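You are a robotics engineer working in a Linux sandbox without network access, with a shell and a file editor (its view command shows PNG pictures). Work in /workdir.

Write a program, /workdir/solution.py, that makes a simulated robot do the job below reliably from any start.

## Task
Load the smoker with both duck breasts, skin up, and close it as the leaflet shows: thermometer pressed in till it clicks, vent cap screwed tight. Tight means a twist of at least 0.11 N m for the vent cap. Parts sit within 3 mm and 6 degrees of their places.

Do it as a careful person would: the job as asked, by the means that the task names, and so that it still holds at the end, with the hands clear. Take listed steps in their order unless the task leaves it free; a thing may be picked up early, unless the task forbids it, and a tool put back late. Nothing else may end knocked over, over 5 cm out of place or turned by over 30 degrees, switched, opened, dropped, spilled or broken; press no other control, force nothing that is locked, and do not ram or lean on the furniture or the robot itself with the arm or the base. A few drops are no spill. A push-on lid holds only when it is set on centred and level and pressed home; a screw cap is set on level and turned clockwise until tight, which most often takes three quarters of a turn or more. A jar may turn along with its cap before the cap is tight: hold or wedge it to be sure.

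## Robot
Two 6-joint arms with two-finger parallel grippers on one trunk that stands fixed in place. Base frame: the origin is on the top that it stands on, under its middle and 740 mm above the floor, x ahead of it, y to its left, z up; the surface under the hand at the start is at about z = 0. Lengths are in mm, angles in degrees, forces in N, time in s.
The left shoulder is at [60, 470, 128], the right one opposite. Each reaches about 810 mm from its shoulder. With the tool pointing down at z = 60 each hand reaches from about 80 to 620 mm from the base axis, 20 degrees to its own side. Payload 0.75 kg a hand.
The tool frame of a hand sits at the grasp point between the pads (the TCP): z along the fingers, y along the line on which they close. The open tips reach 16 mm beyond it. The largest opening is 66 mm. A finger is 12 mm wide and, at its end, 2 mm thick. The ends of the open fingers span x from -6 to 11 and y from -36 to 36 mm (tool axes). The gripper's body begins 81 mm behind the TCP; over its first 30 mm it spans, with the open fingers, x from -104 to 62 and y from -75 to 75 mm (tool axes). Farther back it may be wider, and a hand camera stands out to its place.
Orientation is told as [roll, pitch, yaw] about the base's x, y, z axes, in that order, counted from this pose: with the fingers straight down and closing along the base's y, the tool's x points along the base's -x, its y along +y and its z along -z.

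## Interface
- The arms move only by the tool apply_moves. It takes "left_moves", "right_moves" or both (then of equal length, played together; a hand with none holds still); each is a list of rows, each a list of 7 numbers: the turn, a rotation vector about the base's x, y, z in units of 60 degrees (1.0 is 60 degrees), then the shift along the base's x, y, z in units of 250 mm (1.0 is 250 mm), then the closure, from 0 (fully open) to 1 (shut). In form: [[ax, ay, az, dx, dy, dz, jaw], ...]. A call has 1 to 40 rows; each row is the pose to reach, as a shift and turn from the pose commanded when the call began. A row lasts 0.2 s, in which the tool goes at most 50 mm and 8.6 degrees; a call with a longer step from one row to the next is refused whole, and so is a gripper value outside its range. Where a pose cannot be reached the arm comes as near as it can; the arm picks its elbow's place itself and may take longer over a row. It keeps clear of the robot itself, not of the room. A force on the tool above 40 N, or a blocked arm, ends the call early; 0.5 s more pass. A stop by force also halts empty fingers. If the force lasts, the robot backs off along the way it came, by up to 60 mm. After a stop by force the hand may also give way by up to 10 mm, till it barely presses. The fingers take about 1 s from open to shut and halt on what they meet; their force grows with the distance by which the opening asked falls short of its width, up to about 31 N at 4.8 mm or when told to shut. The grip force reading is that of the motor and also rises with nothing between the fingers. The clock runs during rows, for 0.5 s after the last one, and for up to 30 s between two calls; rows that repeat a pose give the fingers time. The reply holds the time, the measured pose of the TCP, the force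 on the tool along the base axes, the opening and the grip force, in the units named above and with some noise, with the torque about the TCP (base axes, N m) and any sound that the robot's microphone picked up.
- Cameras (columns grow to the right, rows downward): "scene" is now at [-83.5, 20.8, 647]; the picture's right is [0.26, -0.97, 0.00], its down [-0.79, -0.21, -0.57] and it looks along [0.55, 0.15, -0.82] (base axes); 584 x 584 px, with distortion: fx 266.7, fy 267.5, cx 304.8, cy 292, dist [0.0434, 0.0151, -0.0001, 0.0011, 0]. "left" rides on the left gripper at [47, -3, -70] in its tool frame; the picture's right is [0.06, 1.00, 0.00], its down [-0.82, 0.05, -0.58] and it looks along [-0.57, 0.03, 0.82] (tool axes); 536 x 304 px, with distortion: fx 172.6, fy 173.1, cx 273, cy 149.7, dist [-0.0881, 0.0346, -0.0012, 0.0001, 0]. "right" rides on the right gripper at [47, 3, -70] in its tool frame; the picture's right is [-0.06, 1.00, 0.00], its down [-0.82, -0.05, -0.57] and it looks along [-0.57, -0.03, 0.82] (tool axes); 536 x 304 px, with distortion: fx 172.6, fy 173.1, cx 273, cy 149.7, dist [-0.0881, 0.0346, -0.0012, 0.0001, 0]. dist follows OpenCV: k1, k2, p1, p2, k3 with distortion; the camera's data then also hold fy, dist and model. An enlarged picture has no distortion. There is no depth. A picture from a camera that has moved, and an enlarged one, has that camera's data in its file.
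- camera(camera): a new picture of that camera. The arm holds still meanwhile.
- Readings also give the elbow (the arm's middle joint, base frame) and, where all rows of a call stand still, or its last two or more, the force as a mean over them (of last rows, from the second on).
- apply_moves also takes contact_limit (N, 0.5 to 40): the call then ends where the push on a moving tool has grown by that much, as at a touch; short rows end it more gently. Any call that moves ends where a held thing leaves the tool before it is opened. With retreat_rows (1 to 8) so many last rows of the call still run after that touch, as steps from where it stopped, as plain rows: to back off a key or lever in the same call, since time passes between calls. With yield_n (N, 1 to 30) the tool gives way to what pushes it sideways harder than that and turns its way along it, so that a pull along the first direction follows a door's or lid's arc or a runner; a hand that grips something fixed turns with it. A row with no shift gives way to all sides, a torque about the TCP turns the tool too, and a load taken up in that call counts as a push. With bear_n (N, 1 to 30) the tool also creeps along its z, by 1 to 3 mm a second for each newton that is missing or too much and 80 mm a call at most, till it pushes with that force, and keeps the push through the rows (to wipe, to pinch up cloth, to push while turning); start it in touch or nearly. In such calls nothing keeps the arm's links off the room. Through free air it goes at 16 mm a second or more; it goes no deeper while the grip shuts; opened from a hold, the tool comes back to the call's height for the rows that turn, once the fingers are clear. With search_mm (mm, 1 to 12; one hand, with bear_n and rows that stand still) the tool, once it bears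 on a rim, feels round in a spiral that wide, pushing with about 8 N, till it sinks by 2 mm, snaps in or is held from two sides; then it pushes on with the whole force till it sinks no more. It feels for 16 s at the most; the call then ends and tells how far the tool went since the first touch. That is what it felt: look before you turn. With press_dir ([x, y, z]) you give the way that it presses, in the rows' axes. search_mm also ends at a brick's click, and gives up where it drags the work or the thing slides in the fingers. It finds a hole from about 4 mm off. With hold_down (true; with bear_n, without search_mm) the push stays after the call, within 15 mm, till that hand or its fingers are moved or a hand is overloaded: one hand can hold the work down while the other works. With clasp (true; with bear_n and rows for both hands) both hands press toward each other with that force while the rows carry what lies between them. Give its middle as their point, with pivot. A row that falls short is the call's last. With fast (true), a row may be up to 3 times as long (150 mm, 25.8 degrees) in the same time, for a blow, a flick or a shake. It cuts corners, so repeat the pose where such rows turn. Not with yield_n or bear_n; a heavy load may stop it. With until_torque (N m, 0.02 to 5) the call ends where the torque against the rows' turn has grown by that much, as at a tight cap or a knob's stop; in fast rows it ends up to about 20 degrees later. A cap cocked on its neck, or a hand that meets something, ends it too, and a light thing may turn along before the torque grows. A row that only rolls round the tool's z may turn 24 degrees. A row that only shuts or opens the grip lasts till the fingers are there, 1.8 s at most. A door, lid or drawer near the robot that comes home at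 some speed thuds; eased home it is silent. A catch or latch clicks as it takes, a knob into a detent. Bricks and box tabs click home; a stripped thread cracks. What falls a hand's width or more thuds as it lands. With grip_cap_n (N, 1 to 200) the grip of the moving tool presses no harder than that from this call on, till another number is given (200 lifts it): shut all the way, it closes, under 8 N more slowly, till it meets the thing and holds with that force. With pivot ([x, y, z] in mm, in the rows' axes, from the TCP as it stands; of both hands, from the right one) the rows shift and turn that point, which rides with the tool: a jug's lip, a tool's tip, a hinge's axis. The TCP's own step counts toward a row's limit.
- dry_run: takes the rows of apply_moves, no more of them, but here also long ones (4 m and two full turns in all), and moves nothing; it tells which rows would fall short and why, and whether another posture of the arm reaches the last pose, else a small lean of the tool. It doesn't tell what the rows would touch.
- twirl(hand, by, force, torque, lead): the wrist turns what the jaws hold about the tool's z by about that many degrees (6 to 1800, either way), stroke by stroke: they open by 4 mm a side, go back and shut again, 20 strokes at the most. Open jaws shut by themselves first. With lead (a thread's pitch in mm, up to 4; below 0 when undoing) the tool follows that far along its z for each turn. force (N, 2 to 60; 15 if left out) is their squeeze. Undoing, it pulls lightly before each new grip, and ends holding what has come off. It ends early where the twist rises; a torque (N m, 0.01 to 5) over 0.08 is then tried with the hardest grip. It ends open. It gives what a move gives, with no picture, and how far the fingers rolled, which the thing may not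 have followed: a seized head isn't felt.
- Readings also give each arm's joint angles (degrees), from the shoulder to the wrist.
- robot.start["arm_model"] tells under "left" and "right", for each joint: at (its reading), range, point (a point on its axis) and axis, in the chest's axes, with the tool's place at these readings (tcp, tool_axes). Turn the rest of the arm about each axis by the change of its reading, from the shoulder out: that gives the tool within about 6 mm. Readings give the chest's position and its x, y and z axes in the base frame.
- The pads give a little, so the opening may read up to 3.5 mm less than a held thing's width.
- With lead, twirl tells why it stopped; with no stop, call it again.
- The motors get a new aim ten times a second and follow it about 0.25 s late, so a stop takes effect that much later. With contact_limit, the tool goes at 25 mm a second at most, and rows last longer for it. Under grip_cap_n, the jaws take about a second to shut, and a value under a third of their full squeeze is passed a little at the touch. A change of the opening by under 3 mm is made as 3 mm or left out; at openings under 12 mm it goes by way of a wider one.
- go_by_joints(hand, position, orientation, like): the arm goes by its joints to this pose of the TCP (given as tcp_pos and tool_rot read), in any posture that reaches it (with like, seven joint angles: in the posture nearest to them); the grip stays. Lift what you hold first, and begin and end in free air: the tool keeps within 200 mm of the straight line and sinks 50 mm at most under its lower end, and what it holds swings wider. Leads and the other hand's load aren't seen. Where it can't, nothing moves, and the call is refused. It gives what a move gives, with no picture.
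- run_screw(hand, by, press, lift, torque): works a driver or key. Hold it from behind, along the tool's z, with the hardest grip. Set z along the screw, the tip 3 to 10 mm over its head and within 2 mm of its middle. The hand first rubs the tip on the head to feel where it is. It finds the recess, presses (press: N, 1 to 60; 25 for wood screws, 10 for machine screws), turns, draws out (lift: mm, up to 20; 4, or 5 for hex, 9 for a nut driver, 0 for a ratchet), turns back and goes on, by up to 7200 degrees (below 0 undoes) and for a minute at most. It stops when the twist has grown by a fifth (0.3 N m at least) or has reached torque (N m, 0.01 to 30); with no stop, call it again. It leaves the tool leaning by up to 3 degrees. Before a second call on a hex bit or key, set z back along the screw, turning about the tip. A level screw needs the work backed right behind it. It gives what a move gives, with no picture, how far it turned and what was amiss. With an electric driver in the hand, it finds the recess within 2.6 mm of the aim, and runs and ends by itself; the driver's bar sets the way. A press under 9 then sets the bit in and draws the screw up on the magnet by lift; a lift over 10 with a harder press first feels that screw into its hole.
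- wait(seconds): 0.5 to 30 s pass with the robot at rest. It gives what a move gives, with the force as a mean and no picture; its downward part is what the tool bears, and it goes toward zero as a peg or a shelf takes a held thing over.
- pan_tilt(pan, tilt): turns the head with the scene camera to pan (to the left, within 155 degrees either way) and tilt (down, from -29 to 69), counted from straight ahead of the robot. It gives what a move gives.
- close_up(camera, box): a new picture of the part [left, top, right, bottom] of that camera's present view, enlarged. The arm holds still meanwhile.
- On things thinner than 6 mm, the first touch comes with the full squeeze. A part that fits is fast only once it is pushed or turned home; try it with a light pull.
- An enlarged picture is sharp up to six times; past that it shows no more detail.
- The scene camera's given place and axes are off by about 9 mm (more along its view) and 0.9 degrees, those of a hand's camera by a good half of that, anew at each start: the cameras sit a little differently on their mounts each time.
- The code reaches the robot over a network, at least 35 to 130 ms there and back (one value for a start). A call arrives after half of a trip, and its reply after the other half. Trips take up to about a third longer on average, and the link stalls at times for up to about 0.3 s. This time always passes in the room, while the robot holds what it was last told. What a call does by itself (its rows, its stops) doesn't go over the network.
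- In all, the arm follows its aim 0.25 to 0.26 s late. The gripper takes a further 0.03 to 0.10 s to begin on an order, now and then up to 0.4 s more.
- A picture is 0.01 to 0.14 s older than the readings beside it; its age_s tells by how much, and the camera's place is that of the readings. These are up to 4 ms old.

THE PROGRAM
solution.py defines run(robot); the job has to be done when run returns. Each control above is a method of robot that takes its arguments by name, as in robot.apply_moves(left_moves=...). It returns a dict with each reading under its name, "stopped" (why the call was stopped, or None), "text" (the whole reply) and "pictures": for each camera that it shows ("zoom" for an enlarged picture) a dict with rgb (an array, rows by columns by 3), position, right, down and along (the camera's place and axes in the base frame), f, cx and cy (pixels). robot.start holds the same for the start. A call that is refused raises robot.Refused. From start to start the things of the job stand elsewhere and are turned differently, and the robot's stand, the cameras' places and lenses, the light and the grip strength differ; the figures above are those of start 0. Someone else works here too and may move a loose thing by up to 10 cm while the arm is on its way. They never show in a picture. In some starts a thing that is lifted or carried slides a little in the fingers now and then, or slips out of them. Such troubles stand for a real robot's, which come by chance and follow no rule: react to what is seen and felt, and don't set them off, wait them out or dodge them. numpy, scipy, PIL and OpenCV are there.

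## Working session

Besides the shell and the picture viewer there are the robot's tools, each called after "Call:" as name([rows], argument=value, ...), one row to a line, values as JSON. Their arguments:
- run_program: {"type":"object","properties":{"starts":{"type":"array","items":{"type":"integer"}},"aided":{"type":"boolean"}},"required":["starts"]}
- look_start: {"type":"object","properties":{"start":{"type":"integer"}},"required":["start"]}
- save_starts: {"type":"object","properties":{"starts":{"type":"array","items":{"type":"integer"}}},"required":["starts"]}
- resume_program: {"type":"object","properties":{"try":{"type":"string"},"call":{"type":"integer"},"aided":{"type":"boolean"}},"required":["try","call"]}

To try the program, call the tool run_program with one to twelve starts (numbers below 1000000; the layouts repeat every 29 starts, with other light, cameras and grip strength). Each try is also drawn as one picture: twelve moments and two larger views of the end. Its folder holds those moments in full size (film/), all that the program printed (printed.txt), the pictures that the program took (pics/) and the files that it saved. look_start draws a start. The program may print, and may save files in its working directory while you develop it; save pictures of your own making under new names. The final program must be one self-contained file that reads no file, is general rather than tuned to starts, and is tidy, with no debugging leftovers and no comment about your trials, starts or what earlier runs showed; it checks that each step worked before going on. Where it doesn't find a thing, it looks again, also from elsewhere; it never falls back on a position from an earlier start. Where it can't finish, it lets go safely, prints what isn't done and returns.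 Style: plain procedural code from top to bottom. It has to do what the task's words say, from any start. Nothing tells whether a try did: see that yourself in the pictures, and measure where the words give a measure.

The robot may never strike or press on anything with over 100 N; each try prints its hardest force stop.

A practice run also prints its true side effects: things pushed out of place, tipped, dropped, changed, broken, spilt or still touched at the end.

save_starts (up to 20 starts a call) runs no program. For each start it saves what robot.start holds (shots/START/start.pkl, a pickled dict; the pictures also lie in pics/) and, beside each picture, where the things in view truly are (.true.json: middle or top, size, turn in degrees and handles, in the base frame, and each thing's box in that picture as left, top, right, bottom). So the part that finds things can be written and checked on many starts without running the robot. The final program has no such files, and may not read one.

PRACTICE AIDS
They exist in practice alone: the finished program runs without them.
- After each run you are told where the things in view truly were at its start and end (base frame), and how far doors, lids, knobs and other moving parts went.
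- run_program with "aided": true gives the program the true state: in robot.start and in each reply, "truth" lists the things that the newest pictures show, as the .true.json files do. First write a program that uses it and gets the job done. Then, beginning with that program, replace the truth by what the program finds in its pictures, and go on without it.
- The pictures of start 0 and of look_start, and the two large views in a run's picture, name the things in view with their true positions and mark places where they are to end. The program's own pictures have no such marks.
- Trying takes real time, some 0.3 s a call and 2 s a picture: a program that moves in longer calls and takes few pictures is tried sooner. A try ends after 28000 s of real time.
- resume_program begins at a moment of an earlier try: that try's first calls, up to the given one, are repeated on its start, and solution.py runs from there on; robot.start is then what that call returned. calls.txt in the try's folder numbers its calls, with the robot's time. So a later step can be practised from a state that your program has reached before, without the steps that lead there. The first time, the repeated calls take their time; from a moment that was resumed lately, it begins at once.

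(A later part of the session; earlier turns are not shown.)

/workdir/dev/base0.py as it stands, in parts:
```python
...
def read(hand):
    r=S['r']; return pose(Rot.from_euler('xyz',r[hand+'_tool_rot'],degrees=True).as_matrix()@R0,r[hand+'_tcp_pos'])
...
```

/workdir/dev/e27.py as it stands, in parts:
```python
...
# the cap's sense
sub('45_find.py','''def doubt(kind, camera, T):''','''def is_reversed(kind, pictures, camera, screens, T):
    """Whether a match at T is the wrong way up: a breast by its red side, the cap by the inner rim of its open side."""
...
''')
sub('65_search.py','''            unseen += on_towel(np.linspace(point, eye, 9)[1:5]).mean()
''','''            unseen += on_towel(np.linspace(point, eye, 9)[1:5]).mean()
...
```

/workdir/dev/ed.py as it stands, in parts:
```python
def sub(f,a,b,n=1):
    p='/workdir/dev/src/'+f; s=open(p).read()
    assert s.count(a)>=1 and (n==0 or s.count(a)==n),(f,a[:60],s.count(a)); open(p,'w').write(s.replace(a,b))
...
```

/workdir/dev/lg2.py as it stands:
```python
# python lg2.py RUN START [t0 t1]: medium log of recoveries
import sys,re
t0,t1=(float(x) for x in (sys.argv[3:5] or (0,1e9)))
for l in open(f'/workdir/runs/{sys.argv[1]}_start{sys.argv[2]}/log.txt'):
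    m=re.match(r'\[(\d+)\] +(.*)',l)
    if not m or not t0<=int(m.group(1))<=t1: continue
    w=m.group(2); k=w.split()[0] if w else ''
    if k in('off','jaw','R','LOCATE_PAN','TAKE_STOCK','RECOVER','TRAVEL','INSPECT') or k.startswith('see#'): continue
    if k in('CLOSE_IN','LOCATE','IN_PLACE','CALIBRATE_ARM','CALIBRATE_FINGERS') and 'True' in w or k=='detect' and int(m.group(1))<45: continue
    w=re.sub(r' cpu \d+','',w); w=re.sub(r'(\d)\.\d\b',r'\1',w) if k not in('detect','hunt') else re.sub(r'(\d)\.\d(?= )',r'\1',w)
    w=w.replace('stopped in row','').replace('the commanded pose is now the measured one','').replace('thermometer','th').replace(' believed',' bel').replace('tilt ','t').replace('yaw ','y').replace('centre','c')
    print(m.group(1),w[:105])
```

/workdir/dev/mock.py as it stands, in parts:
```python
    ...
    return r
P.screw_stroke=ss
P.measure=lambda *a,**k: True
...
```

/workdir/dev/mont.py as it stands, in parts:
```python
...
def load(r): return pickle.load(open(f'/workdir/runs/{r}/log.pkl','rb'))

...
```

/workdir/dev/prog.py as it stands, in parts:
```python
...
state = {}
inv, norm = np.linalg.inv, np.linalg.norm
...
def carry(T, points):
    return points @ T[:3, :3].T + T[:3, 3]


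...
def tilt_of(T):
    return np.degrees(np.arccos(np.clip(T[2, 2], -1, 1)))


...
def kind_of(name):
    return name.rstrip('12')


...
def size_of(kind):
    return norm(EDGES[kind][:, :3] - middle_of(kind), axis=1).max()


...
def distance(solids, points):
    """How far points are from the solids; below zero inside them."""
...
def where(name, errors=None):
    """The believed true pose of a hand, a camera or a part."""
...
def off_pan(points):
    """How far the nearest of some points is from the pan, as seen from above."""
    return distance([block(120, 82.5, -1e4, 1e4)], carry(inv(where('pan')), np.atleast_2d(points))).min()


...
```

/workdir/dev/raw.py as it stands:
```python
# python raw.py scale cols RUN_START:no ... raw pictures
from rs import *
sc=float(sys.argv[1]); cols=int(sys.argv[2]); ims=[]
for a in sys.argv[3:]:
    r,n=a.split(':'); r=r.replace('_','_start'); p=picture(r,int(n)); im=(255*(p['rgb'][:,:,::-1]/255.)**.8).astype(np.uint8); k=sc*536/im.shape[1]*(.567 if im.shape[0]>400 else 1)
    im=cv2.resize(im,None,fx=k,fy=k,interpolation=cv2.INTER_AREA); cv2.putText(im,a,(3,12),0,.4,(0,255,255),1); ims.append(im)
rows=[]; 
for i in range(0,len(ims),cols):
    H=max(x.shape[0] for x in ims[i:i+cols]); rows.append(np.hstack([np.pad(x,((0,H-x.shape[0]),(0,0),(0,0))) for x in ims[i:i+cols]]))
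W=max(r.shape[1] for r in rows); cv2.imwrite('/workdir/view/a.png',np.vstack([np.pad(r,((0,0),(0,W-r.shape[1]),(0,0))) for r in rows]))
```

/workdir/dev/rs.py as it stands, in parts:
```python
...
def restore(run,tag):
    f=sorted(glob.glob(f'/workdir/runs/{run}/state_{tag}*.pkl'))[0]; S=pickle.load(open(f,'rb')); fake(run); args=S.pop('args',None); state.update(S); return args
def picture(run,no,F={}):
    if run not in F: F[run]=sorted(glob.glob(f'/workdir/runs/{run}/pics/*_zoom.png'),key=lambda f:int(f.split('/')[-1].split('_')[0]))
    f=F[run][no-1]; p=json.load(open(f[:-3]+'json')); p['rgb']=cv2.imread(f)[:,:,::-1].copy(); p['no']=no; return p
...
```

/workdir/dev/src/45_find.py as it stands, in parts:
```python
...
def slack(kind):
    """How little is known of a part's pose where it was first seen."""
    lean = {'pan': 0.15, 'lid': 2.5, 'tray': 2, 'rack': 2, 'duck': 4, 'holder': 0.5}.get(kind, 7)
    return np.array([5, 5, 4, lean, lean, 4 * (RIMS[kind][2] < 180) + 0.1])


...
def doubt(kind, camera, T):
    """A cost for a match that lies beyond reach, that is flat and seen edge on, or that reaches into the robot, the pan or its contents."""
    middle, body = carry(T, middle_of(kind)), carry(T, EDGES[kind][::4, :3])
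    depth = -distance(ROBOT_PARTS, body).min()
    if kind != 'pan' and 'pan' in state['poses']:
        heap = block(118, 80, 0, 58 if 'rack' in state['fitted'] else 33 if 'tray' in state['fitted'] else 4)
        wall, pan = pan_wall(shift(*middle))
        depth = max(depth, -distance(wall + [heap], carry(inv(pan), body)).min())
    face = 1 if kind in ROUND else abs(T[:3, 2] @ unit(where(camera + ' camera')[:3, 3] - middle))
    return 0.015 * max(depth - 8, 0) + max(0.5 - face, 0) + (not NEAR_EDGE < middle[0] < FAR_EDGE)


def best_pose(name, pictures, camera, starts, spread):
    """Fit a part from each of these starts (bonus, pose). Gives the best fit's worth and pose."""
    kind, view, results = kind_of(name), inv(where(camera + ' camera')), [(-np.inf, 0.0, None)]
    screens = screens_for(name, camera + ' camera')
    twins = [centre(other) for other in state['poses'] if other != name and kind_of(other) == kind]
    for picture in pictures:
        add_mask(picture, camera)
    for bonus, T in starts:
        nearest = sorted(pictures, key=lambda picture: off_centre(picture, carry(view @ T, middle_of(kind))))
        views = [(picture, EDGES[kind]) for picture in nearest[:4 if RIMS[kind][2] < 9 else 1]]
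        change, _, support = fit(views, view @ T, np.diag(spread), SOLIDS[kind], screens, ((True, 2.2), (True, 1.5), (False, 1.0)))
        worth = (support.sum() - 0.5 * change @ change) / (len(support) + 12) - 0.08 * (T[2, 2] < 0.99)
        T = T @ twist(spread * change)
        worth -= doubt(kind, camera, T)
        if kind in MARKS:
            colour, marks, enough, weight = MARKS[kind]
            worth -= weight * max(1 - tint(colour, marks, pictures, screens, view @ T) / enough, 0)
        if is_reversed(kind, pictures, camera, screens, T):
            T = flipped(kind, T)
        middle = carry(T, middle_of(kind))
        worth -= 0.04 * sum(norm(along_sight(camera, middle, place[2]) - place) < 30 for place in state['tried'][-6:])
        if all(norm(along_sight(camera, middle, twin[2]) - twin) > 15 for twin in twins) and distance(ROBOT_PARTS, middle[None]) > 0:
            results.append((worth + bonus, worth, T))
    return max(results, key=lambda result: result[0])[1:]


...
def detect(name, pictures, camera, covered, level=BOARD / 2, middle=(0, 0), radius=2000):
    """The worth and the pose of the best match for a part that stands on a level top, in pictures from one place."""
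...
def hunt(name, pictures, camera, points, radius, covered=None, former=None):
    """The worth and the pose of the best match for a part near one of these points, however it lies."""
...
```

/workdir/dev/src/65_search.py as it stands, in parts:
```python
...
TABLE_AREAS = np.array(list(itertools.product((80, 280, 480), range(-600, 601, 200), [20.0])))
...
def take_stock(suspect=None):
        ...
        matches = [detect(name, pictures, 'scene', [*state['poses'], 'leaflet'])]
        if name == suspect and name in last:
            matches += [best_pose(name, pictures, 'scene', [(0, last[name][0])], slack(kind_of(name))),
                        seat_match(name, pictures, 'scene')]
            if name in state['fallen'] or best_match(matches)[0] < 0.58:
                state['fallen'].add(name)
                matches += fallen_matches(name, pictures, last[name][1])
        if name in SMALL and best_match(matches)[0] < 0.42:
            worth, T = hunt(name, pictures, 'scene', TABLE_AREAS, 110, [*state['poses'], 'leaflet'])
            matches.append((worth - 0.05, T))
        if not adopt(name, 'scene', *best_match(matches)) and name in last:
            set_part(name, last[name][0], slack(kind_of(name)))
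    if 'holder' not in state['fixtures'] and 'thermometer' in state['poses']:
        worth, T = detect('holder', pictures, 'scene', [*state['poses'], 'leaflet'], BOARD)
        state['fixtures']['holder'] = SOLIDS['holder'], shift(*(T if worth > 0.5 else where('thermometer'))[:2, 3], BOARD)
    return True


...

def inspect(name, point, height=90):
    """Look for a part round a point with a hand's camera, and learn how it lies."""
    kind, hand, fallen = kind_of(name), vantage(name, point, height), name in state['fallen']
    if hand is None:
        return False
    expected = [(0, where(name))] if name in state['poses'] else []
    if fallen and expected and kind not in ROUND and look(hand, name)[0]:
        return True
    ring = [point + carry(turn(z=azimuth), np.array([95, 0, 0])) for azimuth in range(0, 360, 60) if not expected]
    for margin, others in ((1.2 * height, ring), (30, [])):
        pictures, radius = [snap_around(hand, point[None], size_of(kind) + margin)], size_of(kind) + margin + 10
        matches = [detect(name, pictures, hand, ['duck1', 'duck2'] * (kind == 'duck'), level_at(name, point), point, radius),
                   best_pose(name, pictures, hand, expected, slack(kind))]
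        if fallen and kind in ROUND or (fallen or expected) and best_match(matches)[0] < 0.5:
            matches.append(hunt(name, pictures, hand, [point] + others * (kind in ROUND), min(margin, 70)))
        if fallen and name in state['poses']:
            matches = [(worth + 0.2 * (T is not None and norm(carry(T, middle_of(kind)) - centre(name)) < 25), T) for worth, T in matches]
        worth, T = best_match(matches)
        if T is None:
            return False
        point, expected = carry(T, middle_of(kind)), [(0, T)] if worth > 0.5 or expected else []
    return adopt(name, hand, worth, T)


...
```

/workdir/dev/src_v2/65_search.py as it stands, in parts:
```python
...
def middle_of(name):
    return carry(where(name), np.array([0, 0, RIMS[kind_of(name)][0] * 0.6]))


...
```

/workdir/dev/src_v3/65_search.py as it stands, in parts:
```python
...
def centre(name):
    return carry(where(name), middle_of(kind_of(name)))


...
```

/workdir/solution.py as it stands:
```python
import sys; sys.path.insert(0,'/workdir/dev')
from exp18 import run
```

```bash
cd /workdir/dev; python lg2.py 041 1164 2>/dev/null | grep -v "detect\|hunt" | cut -c1-100; echo; python lg2.py 042 1166 2>/dev/null | grep -v "detect\|hunt" | cut -c1-100
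```

```text
218 TRUE th -31 -102 -12 y-94 t62 c 348 -41 13 | bel -80 -4 107 t117
315 PLAN th left seat lean 8 98 0 -15 -30 span 278
329 CLOSE_IN th left False
332 TAKE th left False
335 TRUE th -31 -102 -12 y-94 t62 c 348 -41 13 | bel -306 -448 98 t134
374 PLAN th none
395 NUDGE th None
399 TRUE th -31 -102 -12 y-94 t62 c 348 -41 13 | bel -300 -478 66 t134
515 PLAN th left seat lean 8 98 0 -15 -60 span 280
534 CLOSE_IN th left False
537 TAKE th left False
541 TRUE th -31 -102 -12 y-94 t62 c 348 -41 13 | bel 43 226 -2 t3
578 PLAN th left seat lean 8 98 0 -15 0 span 279
595 CLOSE_IN th left False
598 TAKE th left False
602 TRUE th -31 -102 -12 y-94 t62 c 348 -41 13 | bel -76 8 101 t118
641 PLAN th none
641 NUDGE th None
666 TRUE th -31 -102 -12 y-94 t62 c 348 -41 13 | bel -74 10 97 t118
759 PLAN th left seat lean 8 98 0 -15 -60 span 287
777 CLOSE_IN th left False
780 TAKE th left False
784 TRUE th -31 -102 -12 y-94 t62 c 348 -41 13 | bel 42 226 -0 t3
822 PLAN th left seat lean 8 98 0 -15 -90 span 284
838 CLOSE_IN th left False
841 TAKE th left False
845 TRUE th -31 -102 -12 y-94 t62 c 348 -41 13 | bel -305 -448 98 t134
934 PLAN th left seat lean 8 98 0 -15 -30 span 297
950 CLOSE_IN th left False
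954 TAKE th left False
957 TRUE th -31 -102 -12 y-94 t62 c 348 -41 13 | bel -301 -479 66 t134
1055 PLAN th left seat lean 8 98 0 -15 30 span 295
1071 CLOSE_IN th left False
1074 TAKE th left False
1080 TRUE th -31 -102 -12 y-94 t62 c 348 -41 13 | bel -76 8 101 t118
1179 PLAN th left seat lean 8 98 0 -15 30 span 294
1194 CLOSE_IN th left False
1198 TAKE th left False
1204 TRUE th -31 -102 -12 y-94 t62 c 348 -41 13 | bel 46 233 12 t16
1241 PLAN th left seat lean 8 98 0 -15 -120 span 301
1259 CLOSE_IN th left False
1262 TAKE th left False
1267 TRUE th -31 -102 -12 y-94 t62 c 348 -41 13 | bel 40 223 1 t2
1304 PLAN th left seat lean 8 98 0 -15 0 span 282
1317 CLOSE_IN th left False
1320 TAKE th left False
1325 TRUE th -31 -102 -12 y-94 t62 c 348 -41 13 | bel -306 -448 98 t134
1409 PLAN th none
1409 NUDGE th None
1432 TRUE th -31 -102 -12 y-94 t62 c 348 -41 13 | bel -306 -448 97 t134
1555 PLAN th right table lean 72 90 -93 0 75 span 544
1602 CLOSE_IN th right False
1605 TAKE th right False
1615 TRUE th -31 -102 -12 y-94 t62 c 348 -41 13 | bel 126 -134 -9 t44
1730 PLAN th right table lean 80 90 -123 0 75 span 541
1784 CLOSE_IN th right False
1788 TAKE th right False
1797 TRUE th -31 -102 -12 y-94 t62 c 348 -41 13 | bel -76 -8 101 t118
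1836 PLAN th none
1836 NUDGE th None
1871 TRUE th -31 -102 -12 y-94 t62 c 348 -41 13 | bel -74 -12 96 t117
1948 PLAN th none
1986 NUDGE th None
1992 TRUE th 8 -126 -12 y-60 t62 c 394 -46 13 | bel -13 -128 -0 t60
2025 PLAN th right seat lean 56 98 0 -15 0 span 564
2081 TAKE th right True
2081 PLAN th right seat lean 55 98 0 -15 0 span 575
2094 PUT th True
2105 SEATED th right True
2105 TRUE th 99 2 94 y-21 t1 | bel 99 1 92 t1
2129 TEXT heard: snap
2134 PRESS_THERMOMETER True
2134 INSTALL th True
2134 TRUE lid 1 0 87 y-0 t0 | bel 0 1 87 t0
2134 TRUE th 99 0 72 y-21 t1 | bel 99 1 72 t0
2134 END ['lid', 'th']

311 TRUE th -139 257 -2 y-108 t92 c 75 348 23 | bel -117 253 22 t93
460 PLAN th left seat lean 8 98 0 -15 150 span 442
475 CLOSE_IN th left False
478 TAKE th left False
482 TRUE th -139 257 -2 y-108 t92 c 75 348 23 | bel -181 -0 101 t57
519 PLAN th none
519 NUDGE th None
546 TRUE th -139 257 -2 y-108 t92 c 75 348 23 | bel -117 253 22 t93
718 PLAN th left seat lean 8 98 0 -15 135 span 445
739 CLOSE_IN th left False
742 TAKE th left False
746 TRUE th -139 257 -2 y-108 t92 c 75 348 23 | bel 347 348 78 t138
782 PLAN th none
782 NUDGE th None
807 TRUE th -139 257 -2 y-108 t92 c 75 348 23 | bel 190 397 0 t43
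841 PLAN th left seat lean 16 98 0 -15 45 span 189
859 CLOSE_IN th left False
862 TAKE th left False
867 TRUE th -139 257 -2 y-108 t92 c 75 348 23 | bel 182 392 7 t42
894 PLAN th left seat lean 24 98 0 -15 165 span 336
913 CLOSE_IN th left False
916 TAKE th left False
920 TRUE th -139 257 -2 y-108 t92 c 75 348 23 | bel 375 328 79 t138
940 PLAN th left seat lean 56 98 0 -15 30 span 281
980 CLOSE_IN th left False
984 TAKE th left False
989 TRUE th -139 257 -2 y-108 t92 c 75 348 23 | bel 191 402 0 t43
1095 PLAN th none
1095 NUDGE th None
1116 TRUE th -139 257 -2 y-108 t92 c 75 348 23 | bel -117 253 22 t93
1146 PLAN th left seat lean 32 98 0 -15 60 span 249
1170 CLOSE_IN th left False
1173 TAKE th left False
1176 TRUE th -139 257 -2 y-108 t92 c 75 348 23 | bel -117 254 22 t93
1250 PLAN th left seat lean 64 98 0 -15 165 span 569
1289 CLOSE_IN th left False
1293 TAKE th left False
1305 TRUE th -139 257 -2 y-108 t92 c 75 348 23 | bel 95 -147 1 t44
1344 PLAN th left seat lean 56 98 0 -15 180 span 564
1392 CLOSE_IN th left False
1396 TAKE th left False
1405 TRUE th -139 257 -2 y-108 t92 c 75 348 23 | bel 344 349 79 t138
1588 PLAN th left seat lean 0 98 0 -15 90 span 220
1605 CLOSE_IN th left False
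1608 TAKE th left False
1611 TRUE th -139 257 -2 y-108 t92 c 75 348 23 | bel 427 350 50 t138
1801 PLAN th left seat lean 0 98 0 -15 120 span 221
1819 CLOSE_IN th left False
1822 TAKE th left False
1824 TRUE th -139 257 -2 y-108 t92 c 75 348 23 | bel -117 253 22 t93
1852 PLAN th left seat lean 48 98 0 -15 15 span 272
1873 CLOSE_IN th left False
1876 TAKE th left False
1880 TRUE th -139 257 -2 y-108 t92 c 75 348 23 | bel -117 253 22 t93
1909 PLAN th none
1943 NUDGE th None
1949 TRUE th -183 275 -3 y-105 t92 c 29 337 22 | bel -160 275 20 t92
1988 PLAN th left seat lean 32 98 0 -15 15 span 323
2022 TAKE th left True
2022 PLAN th left seat lean 33 98 0 -15 105 span 327
2033 PUT th True
2042 SEATED th left True
2042 TRUE th -96 -0 94 y-32 t0 | bel -98 -1 93 t1
2067 TEXT heard: snap
2072 PRESS_THERMOMETER True
2072 INSTALL th True
2072 TRUE lid 0 -0 87 y180 t0 | bel 0 -1 87 t0
2072 TRUE th -96 -0 72 y-32 t0 | bel -97 -1 69 t0
2072 END ['lid', 'th']
```

```bash
cd /workdir/dev; awk -F'[][]' '$2>=218 && $2<=400' ../runs/041_start1164/log.txt | grep -v " s \(tray\|rack\|duck\|cup\|cap\|puck\|pan\)\|jaw\|LOCATE_PAN\|TAKE_STOCK\|RECOVER\| off " | sed 's/thermometer/th/' | cut -c1-100 | head -75; echo; awk -F'[][]' '$2>=311 && $2<=462' ../runs/042_start1166/log.txt | grep -v " s \(tray\|rack\|duck\|cup\|cap\|puck\|pan\)\|jaw\|LOCATE_PAN\|TAKE_STOCK\|RECOVER\| off " | sed 's/thermometer/th/' | cut -c1-100 | head -50
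```

```text
[218]   detect th scene #1 0.20 180.2 -481.0 3.7 yaw -0 tilt 3
[218]   hunt th scene #1 0.28 374.8 54.0 61.5 yaw 1 tilt 43
[218]   hunt th scene #1 0.16 155.4 25.3 93.1 yaw -2 tilt 62
[218]   hunt th scene #1 0.42 261.6 19.9 105.3 yaw 6 tilt 118
[218]   hunt th scene #1 0.39 261.2 19.7 106.1 yaw 1 tilt 118
[218]   hunt th scene #1 -0.15 224.5 81.2 143.2 yaw 5 tilt 118
[218]   hunt th scene #1 0.26 263.1 15.0 106.2 yaw 5 tilt 117
[218]   detect th scene #1 0.21 409.8 -63.5 94.0 yaw 0 tilt 48
[218]   hunt th scene #1 0.47 240.8 -476.0 98.8 yaw 2 tilt 134
[218]   see#17 s th ok q0.62 n60 m0.4 d 1.6 3.4 0.3 -0.3 1.2 0.1
[218] TRUE th -31.2 -102.4 -12.0 yaw -94 tilt 62 centre 348.0 -41.0 13.0 | believed -80.1 -4.1 107.4
[258]   detect th left #19 0.26 347.2 93.4 96.2 yaw -121 tilt 62
[258]   hunt th left #19 0.32 165.1 -8.9 116.9 yaw 1 tilt 74
[258]   detect th left #20 -0.00 173.5 21.2 4.7 yaw 1 tilt 60
[258]   hunt th left #20 0.21 242.7 77.8 38.7 yaw -8 tilt 110
[258] INSPECT th False cpu 61
[277]   detect th right #21 0.38 268.6 169.5 148.4 yaw -175 tilt 172
[277]   hunt th right #21 0.33 366.2 97.0 67.2 yaw -7 tilt 50
[277]   detect th right #22 0.12 239.7 206.9 3.9 yaw -0 tilt 5
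[277]   hunt th right #22 0.27 318.8 278.1 -2.0 yaw -4 tilt 32
[277]   see#23 r th FAIL q0.40 n121 m0.3 d -2.7 -0.8 0.0 0.1 0.2 0.1
[277]   see#23 r th FAIL q0.40 n121 m0.3 d -2.8 -1.1 0.0 0.1 0.2 0.1
[277] INSPECT th False cpu 76
[300]   detect th left #24 0.59 295.6 302.1 7.7 yaw -0 tilt 3
[300]   hunt th left #24 0.44 566.1 62.8 55.7 yaw 11 tilt 132
[300]   detect th left #25 0.63 296.5 304.0 9.6 yaw 0 tilt 1
[300]   hunt th left #25 0.64 295.2 303.8 22.9 yaw -0 tilt 3
[300]   see#26 l th ok q0.72 n90 m0.1 d 0.3 0.6 0.3 0.6 -0.6 -0.0
[300] INSPECT th True cpu 87
[315]   detect th left #27 0.52 280.1 306.7 3.0 yaw -0 tilt 1
[315]   hunt th left #27 0.29 344.8 395.7 12.9 yaw 11 tilt 75
[315]   detect th left #28 0.58 279.2 308.8 12.1 yaw 0 tilt 1
[315]   hunt th left #28 0.21 291.1 307.1 28.8 yaw 16 tilt 92
[315]   see#29 l th ok q0.73 n95 m0.3 d -0.7 0.7 3.9 -0.1 -0.2 0.0
[315] INSPECT th True cpu 92
[315] LOCATE th True cpu 92
[315] PLAN th left seat lean 8 98.5 0.0 -15.5 -30 span 278
[323]   see#30 l th ok q0.70 n94 m2.5 d 1.7 -3.4 -1.1 -0.3 -0.4 -0.1
[325]   see#31 l th FAIL q0.40 n94 m1.1 d -0.2 1.5 -1.1 0.1 0.3 0.1
[325]   see#31 l th ok q0.76 n94 m3.0 d 0.2 -2.4 -9.7 0.3 2.0 0.0
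[326]   see#32 l th ok q0.74 n94 m1.3 d 0.8 -0.5 -1.0 -0.0 0.0 0.2
[328]   see#33 l th FAIL q0.37 n94 m2.2 d -1.1 1.7 -2.4 0.2 0.3 0.1
[328]   see#33 l th ok q0.74 n94 m2.4 d 0.9 -1.2 -7.6 -0.1 -0.5 -0.0
[329] CLOSE_IN th left False cpu 93
[332] TAKE th left False cpu 93
[335]   detect th scene #34 0.21 180.1 -481.2 3.8 yaw -0 tilt 3
[335]   hunt th scene #34 0.29 440.7 164.6 -1.8 yaw -13 tilt 37
[335]   hunt th scene #34 0.14 155.7 25.1 92.9 yaw -2 tilt 63
[335]   hunt th scene #34 0.25 261.0 20.0 106.1 yaw 6 tilt 118
[335]   hunt th scene #34 0.25 261.1 20.1 106.1 yaw 1 tilt 118
[335]   hunt th scene #34 -0.15 224.4 81.4 143.1 yaw 5 tilt 118
[335]   hunt th scene #34 0.18 263.0 15.5 106.0 yaw 5 tilt 117
[335]   detect th scene #34 0.21 427.6 -61.9 97.0 yaw 0 tilt 3
[335]   hunt th scene #34 0.51 240.4 -476.1 98.6 yaw 2 tilt 134
[335]   see#50 s th ok q0.55 n38 m0.3 d -1.3 -0.6 -0.1 -0.8 1.3 -0.7
[335] TRUE th -31.2 -102.4 -12.0 yaw -94 tilt 62 centre 348.0 -41.0 13.0 | believed -306.8 -448.9 98
[374]   detect th right #52 0.34 205.9 -471.0 7.5 yaw -83 tilt 58
[374]   hunt th right #52 0.12 282.9 -423.4 1.4 yaw -7 tilt 49
[374]   detect th right #53 0.22 233.6 -528.8 8.2 yaw 147 tilt 79
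[374]   hunt th right #53 0.41 241.9 -509.7 32.2 yaw -0 tilt 102
[374]   see#54 r th ok q0.51 n46 m0.6 d -6.0 -0.7 -0.1 -0.1 -1.5 0.3
[374] INSPECT th True cpu 156
[374] LOCATE th True cpu 156
[374] PLAN th none
[395]   see#55 r th FAIL q0.04 n62 m0.2 d -1.5 -0.1 -0.1 -0.1 0.2 -0.1
[395]   see#55 r th FAIL q0.15 n33 m2.1 d -16.5 -3.2 -3.3 0.3 -0.0 -0.6
[395] NUDGE th None cpu 159
[399]   detect th scene #56 0.21 180.1 -481.1 3.8 yaw -0 tilt 3
[399]   hunt th scene #56 0.03 270.8 -360.3 33.6 yaw 3 tilt 43
[399]   hunt th scene #56 0.13 155.6 25.2 92.9 yaw -2 tilt 63
[399]   hunt th scene #56 0.24 177.0 -21.0 93.0 yaw -2 tilt 63
[399]   hunt th scene #56 0.26 261.2 20.0 106.1 yaw 1 tilt 118
[399]   hunt th scene #56 0.23 257.9 86.6 79.0 yaw 1 tilt 117
[399]   hunt th scene #56 0.27 254.3 34.8 106.0 yaw 4 tilt 117
[399]   detect th scene #56 0.20 427.9 -61.6 97.3 yaw 0 tilt 3

[311]   detect th scene #1 0.22 190.3 -337.4 4.2 yaw -0 tilt 3
[311]   hunt th scene #1 0.22 362.6 217.0 56.4 yaw -0 tilt 23
[311]   hunt th scene #1 0.06 579.2 739.7 90.5 yaw -15 tilt 144
[311]   hunt th scene #1 -0.02 506.3 797.3 82.9 yaw 5 tilt 120
[311]   hunt th scene #1 0.47 94.0 363.7 19.8 yaw -4 tilt 92
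[311]   hunt th scene #1 -0.66 -60.7 352.7 36.3 yaw 2 tilt 57
[311]   hunt th scene #1 0.18 327.3 -348.5 -1.8 yaw -1 tilt 39
[311]   detect th scene #1 0.36 186.9 114.0 104.1 yaw 48 tilt 57
[311]   see#17 s th ok q0.67 n124 m0.5 d 3.8 -0.3 1.8 -0.9 -0.7 -0.1
[311] TRUE th -139.5 257.6 -2.0 yaw -108 tilt 92 centre 75.0 348.0 23.0 | believed -117.3 253.8 22.8
[344]   detect th left #19 0.33 236.9 503.6 55.8 yaw 90 tilt 169
[344]   hunt th left #19 0.23 170.1 508.3 14.6 yaw 9 tilt 11
[344]   detect th left #20 0.14 158.1 468.0 11.6 yaw -0 tilt 9
[344]   hunt th left #20 0.23 222.5 514.9 68.1 yaw -13 tilt 166
[344]   see#21 l th FAIL q0.34 n98 m1.2 d -3.6 6.5 -11.5 1.3 -2.1 -0.2
[344]   see#21 l th FAIL q0.35 n100 m1.4 d -6.8 8.8 -11.6 1.3 -2.2 -0.2
[344] INSPECT th False cpu 35
[362]   detect th left #22 0.29 230.6 57.8 93.3 yaw 0 tilt 7
[362]   hunt th left #22 0.27 253.5 190.8 119.0 yaw 12 tilt 81
[362]   detect th left #23 0.18 236.4 84.6 -2.4 yaw -90 tilt 58
[362]   hunt th left #23 0.23 262.6 -5.9 51.4 yaw 9 tilt 95
[362]   see#24 l th FAIL q0.37 n130 m0.0 d -0.0 0.0 0.1 0.1 -0.0 0.0
[362]   see#24 l th FAIL q0.37 n130 m0.0 d -0.1 -0.0 0.1 0.1 -0.0 0.0
[362] INSPECT th False cpu 51
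[381]   detect th left #25 0.25 523.4 409.7 3.9 yaw -0 tilt 3
[381]   hunt th left #25 0.32 543.7 370.4 81.2 yaw -5 tilt 137
[381]   detect th left #26 0.19 515.6 347.5 2.3 yaw 1 tilt 42
[381]   hunt th left #26 0.26 509.1 397.5 -5.5 yaw 6 tilt 42
[381]   see#27 l th FAIL q0.40 n130 m1.5 d 14.6 -2.2 0.6 -0.1 -0.2 -0.0
[381]   see#27 l th FAIL q0.40 n130 m1.4 d 16.0 -2.4 0.6 -0.1 -0.2 -0.0
[381] INSPECT th False cpu 73
[408]   detect th left #28 0.26 237.5 -78.8 53.8 yaw -152 tilt 178
[408]   hunt th left #28 0.26 358.4 12.0 74.6 yaw 4 tilt 110
[408]   detect th left #29 0.11 256.8 -90.5 5.8 yaw 0 tilt 4
[408]   hunt th left #29 0.17 193.1 -101.7 50.7 yaw -3 tilt 112
[408] INSPECT th False cpu 92
[431]   detect th left #30 0.24 486.7 78.7 99.3 yaw 150 tilt 57
[431]   hunt th left #30 0.45 345.6 219.9 54.0 yaw -0 tilt 1
[431]   detect th left #31 0.09 314.1 224.9 93.5 yaw -0 tilt 16
[431]   hunt th left #31 0.27 377.9 235.2 57.6 yaw 2 tilt 42
[431]   see#32 l th ok q0.66 n22 m0.3 d -1.2 -1.0 -2.1 -0.2 1.7 -0.4
[431] INSPECT th True cpu 118
[460]   detect th left #33 0.28 459.9 250.2 98.6 yaw 0 tilt 17
[460]   hunt th left #33 0.40 342.4 203.4 55.9 yaw -5 tilt 4
[460]   detect th left #34 0.20 345.0 207.7 143.8 yaw -147 tilt 177
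[460]   hunt th left #34 0.43 346.6 203.7 55.2 yaw 0 tilt 2
[460]   see#35 l th ok q0.67 n46 m0.5 d 2.2 -1.6 0.9 -1.4 -2.1 -0.1
[460] INSPECT th True cpu 130
[460] LOCATE th True cpu 130
[460] PLAN th left seat lean 8 98.5 0.0 -15.5 150 span 442
```

```bash
cd /workdir/dev; python raw.py 0.85 3 041_1164:21 041_1164:24 041_1164:19 042_1166:19 042_1166:35 041_1164:54; grep -n "th[a-z]* right" ../runs/041_start1164/log.txt | grep "hunt\|detect" | awk '{ if ($7>300 && $7<360 && $8>-90 && $8<0) print }' | head -20
```

```text
851:[1918]   hunt thermometer right #461 0.55 321.1 -53.9 1.5 yaw -17 tilt 61
852:[1918]   detect thermometer right #462 0.52 319.5 -55.1 2.2 yaw 23 tilt 61
853:[1918]   hunt thermometer right #462 0.57 319.8 -54.4 1.4 yaw -3 tilt 61
858:[1948]   hunt thermometer right #464 0.46 323.3 -48.9 -0.5 yaw -2 tilt 65
859:[1948]   detect thermometer right #465 0.54 321.3 -52.2 2.1 yaw 22 tilt 61
860:[1948]   hunt thermometer right #465 0.57 321.6 -51.6 1.2 yaw -4 tilt 60
```

View /workdir/view/a.png

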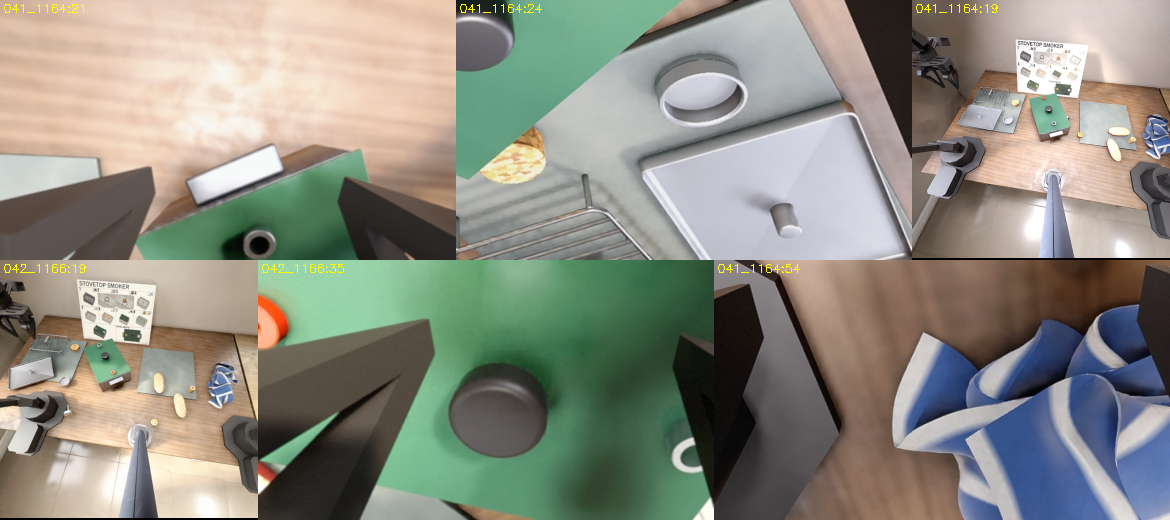

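```bash
cd /workdir/dev; cat > e28.py <<'E'
from ed import *
sub('45_find.py','''        depth = max(depth, -distance(wall + [heap], carry(inv(pan), body)).min())
''','''        depth = max(depth, -distance(wall + [heap], carry(inv(pan), body)).min())
        if 'lid' in state['fitted'] and off_pan(middle) < 0:
            depth = max(depth, 3 * (98 - middle[2]))
''')
sub('45_find.py',"state['tried'][-6:]","state['tried'][-12:]")
sub('65_search.py','''            worth, T = hunt(name, pictures, 'scene', TABLE_AREAS, 110, [*state['poses'], 'leaflet'])
''','''            former = state['before'] if name in state['fallen'] else None
            worth, T = hunt(name, pictures, 'scene', TABLE_AREAS, 110, [*state['poses'], 'leaflet'], former)
''')
sub('65_search.py','''            matches = [(worth + 0.2 * (T is not None and norm(carry(T, middle_of(kind)) - centre(name)) < 25), T) for worth, T in matches]
''','''            matches = [(worth + agreement(name, T), T) for worth, T in matches]
''')
sub('65_search.py','''def inspect(name, point, height=90):''','''def agreement(name, T):
    """A bonus for a match that lies where the part is believed to be."""
    return 0 if T is None else np.interp(norm(carry(T, middle_of(kind_of(name))) - centre(name)), [20, 50, 150], [0.25, 0, -0.1])


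def inspect(name, point, height=90):''')
E
python e28.py && ./build.sh && awk 'length>140{print FILENAME": "FNR}' src/*.py
cat > t53.py <<'E'
from rs import *
import sys
case=sys.argv[1]
if case=='a':
    run='039_start1164'
    for tag in ('hunt_thermometer_scene_97','hunt_thermometer_scene_141'):
        n,nos,cam,points,radius,former=restore(run,tag); pics=[picture(run,k) for k in nos]; state['tried']=[]
        old=[picture(run,k) for k in range(57,65)]
        print([norm(np.array(p['position'])).round() for p in old],[p['cx'] for p in old],[p['cx'] for p in pics])
        w,T=hunt(n,pics,'scene',TABLE_AREAS,110,[*state['poses'],'leaflet'],old); print(tag,w,T[:3,3],tilt_of(T),flush=True)
if case=='b':
    run='042_start1166'
    for no in (19,):
        n,nos,cam,points,radius,former=restore(run,f'hunt_thermometer_left_{no}.'[:-1]); pics=[picture(run,k+1) for k in nos]
        ms=[detect(n,pics,cam,[],4.5,points[0],size_of(n)+118),best_pose(n,pics,cam,[(0,where(n))],slack(n)),hunt(n,pics,cam,points,radius)]
        print([(round(w+agreement(n,T),2),T[:3,3]) for w,T in ms])
E
grep -n "see#[0-9]* s\|SEATED lid" ../runs/039_start1164/log.txt | sed -n 1,60p | grep -A3 -B3 SEATED; python - <<'E'
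import pickle
print(pickle.load(open('/workdir/runs/039_start1164/state_hunt_thermometer_scene_72.pkl','rb'))['args'][5])
E
python t53.py b; python raw.py 0.85 3 041_1164:22 041_1164:23 041_1164:20
```

```text
70:[105]   see#53 s pan ok q0.63 n52 m0.4 d -0.1 -0.1 0.0 -0.0 0.0 -0.0
77:[122]   see#55 s pan ok q0.72 n78 m0.6 d 0.1 -0.0 0.2 -0.0 0.0 -0.0
78:[122]   see#55 s lid ok q0.81 n224 m0.6 d -0.2 -0.3 -0.2 0.1 -0.0 -0.1
84:[122] SEATED lid right True cpu 26
108:[161]   see#80 s pan ok q0.74 n76 m0.5 d 0.0 -0.0 0.1 -0.0 0.0 -0.0
110:[161]   see#81 s tray ok q0.55 n232 m0.1 d 0.1 -0.0 -0.1 0.0 -0.0 0.0
111:[161]   see#82 s rack ok q0.63 n240 m0.2 d -0.0 0.1 -0.0 0.0 -0.0 0.0
[57, 58, 59, 60, 61, 62, 63, 64]Traceback (most recent call last):
  File "/workdir/dev/t53.py", line 14, in <module>
    n,nos,cam,points,radius,former=restore(run,f'hunt_thermometer_left_{no}.'[:-1]); pics=[picture(run,k+1) for k in nos]
                                   ~~~~~~~^^^^^^^^^^^^^^^^^^^^^^^^^^^^^^^^^^^^^^^^^
  File "/workdir/dev/rs.py", line 4, in restore
    f=sorted(glob.glob(f'/workdir/runs/{run}/state_{tag}*.pkl'))[0]; S=pickle.load(open(f,'rb')); fake(run); args=S.pop('args',None); state.update(S); return args
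                                                                                                  ~~~~^^^^^
  File "/workdir/dev/off.py", line 30, in fake
    j=json.load(open(f'/workdir/runs/{run}/pics/000_{c}.json')); st['pictures'][c].update({k:j[k] for k in('f','cx','cy') if k in j})
                ~~~~^^^^^^^^^^^^^^^^^^^^^^^^^^^^^^^^^^^^^^^^^^
FileNotFoundError: [Errno 2] No such file or directory: '/workdir/runs/042_start1166/pics/000_scene.json'
```

View /workdir/view/a.png

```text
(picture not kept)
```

```bash
cd /workdir/dev; sed -i "s#j=json.load(open(f'/workdir/runs/{run}/pics/000_{c}.json'))#j=json.load(open(sorted(glob.glob(f'/workdir/runs/*_start{s}/pics/000_{c}.json'))[0]))#" off.py
cat >> t53.py <<'E'
if case=='c':
    run='041_start1164'
    n,nos,cam,points,radius,former=restore(run,'hunt_thermometer_right_21'+'.pkl'[:0]); pics=[picture(run,k+1) for k in nos]; print(nos,points)
    w,T=detect(n,pics,cam,[],4.5,points[0],size_of(n)+214); print('detect',w,T[:3,3],tilt_of(T))
    w,T=hunt(n,pics,cam,points,radius); print('hunt',w,T[:3,3],tilt_of(T))
    w,T=hunt(n,pics,cam,[np.array([340,-40,10.])],40); print('hunt near',w,T[:3,3],tilt_of(T))
E
sed -i "s#state_{tag}\*.pkl'))\[0\]#state_{tag}*.pkl'),key=len)[0]#" rs.py
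(timeout 500 python t53.py a > a.txt 2>&1 &) ; (timeout 300 python t53.py b > b.txt 2>&1 &); timeout 300 python t53.py c; sleep 45; cat b.txt a.txt; nproc; uptime
```

```text
[21] [array([274.4, -55.4, 108. ]), array([369.4, -55.4, 108. ]), array([321.9,  26.9, 108. ]), array([226.9,  26.9, 108. ]), array([179.4, -55.4, 108. ]), array([ 226.9, -137.7,  108. ]), array([ 321.9, -137.7,  108. ])]
detect 0.3089085819726328 [325.6 -45.2  -0.7] 61.34382758110965
hunt 0.4691938134410502 [323.3 -52.8  -4.4] 40.58603504572651
hunt near 0.48766941118518653 [322.  -53.3  -2.7] 41.360886901133625
[(np.float64(0.23), array([236.9, 503.6,  55.8])), (np.float64(0.35), array([ 97.8, 361.1,  26.2])), (np.float64(0.13), array([170.1, 508.3,  14.6]))]
[np.float64(646.0), np.float64(646.0), np.float64(646.0), np.float64(646.0), np.float64(646.0), np.float64(646.0), np.float64(646.0), np.float64(646.0)] [851.6, 515.2, 146.2, -212.6, 858.4, 515.4, 146.2, -215.2] [851.6, 515.2, 146.2, -212.6, 858.4, 515.4, 146.2, -215.2]
hunt_thermometer_scene_97 0.0751972858364612 [ 260.7 -348.    31.7] 35.03607986886964
2
 12:53:24 up 1 day,  5:10,  0 users,  load average: 0.90, 0.30, 0.16
```

```bash
cd /workdir/dev; cat a.txt | tail -2; timeout 500 python mock.py exp12 2 17 26 2>&1 | cut -c1-330; cp prog.py ../solution.py; cp prog.py sol_043.py; cp -r src src_v11; python -c "import ast;ast.parse(open('/workdir/solution.py').read())"; python -m pyflakes ../solution.py 2>&1 | head
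```

```text
[np.float64(646.0), np.float64(646.0), np.float64(646.0), np.float64(646.0), np.float64(646.0), np.float64(646.0), np.float64(646.0), np.float64(646.0)] [851.6, 515.2, 146.2, -212.6, 858.4, 515.4, 146.2, -215.2] [847.5, 514.1, 146.4, -210.2, 858.4, 515.4, 146.2, -215.2]
hunt_thermometer_scene_141 0.2533933788398405 [ 170.5 -356.4    6.3] 64.32018654576869
The smoker is loaded and closed.
== 2 452s 559c cpu 39 cup:l0 puc:l0 tra:l0 rac:l0 duc:l8 duc:r24 lid:r0 >170,0 lid:l0 [PLAN thermometer none] the:r164 the:l24 >98,0 cap:r16 >110,0 cap:l8
Not done: tray, rack, duck1, duck2, lid, thermometer, cap
== 17 508s 825c cpu 446 cup:l0 puc:l0 tra:l0 [IN_PLACE tray False] [SEATED tray left] [IN_PLACE tray False] tra:l0 [TAKE tray left] [IN_PLACE tray False] tra:l0 [TAKE tray left] [IN_PLACE tray False] tra:l0 [TAKE tray left] [IN_PLACE tray False] tra:l0 [TAKE tray left] [IN_PLACE tray False] tra:l0 [TAKE tray left] [IN_PLACE tray
python3.13: No module named pyflakes
```

```bash
cd /workdir/dev; sed -i 's/^P.screw_stroke=ss/P.screw_stroke=ss; P.level_places=lambda *a: []/' mock.py; timeout 200 python mock.py exp12 17 26 2>&1 | cut -c1-330
```

```text
The smoker is loaded and closed.
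== 17 377s 482c cpu 15 cup:l0 puc:l0 tra:l0 rac:l0 duc:r24 duc:r24 lid:r0 >140,-120 lid:l16 the:r32 cap:r24
The smoker is loaded and closed.
== 26 390s 496c cpu 26 cup:l8 puc:l8 tra:l8 rac:l8 duc:r8 duc:r24 lid:r16 [PLAN thermometer none] the:r164 the:l32 >98,0 cap:r8
```

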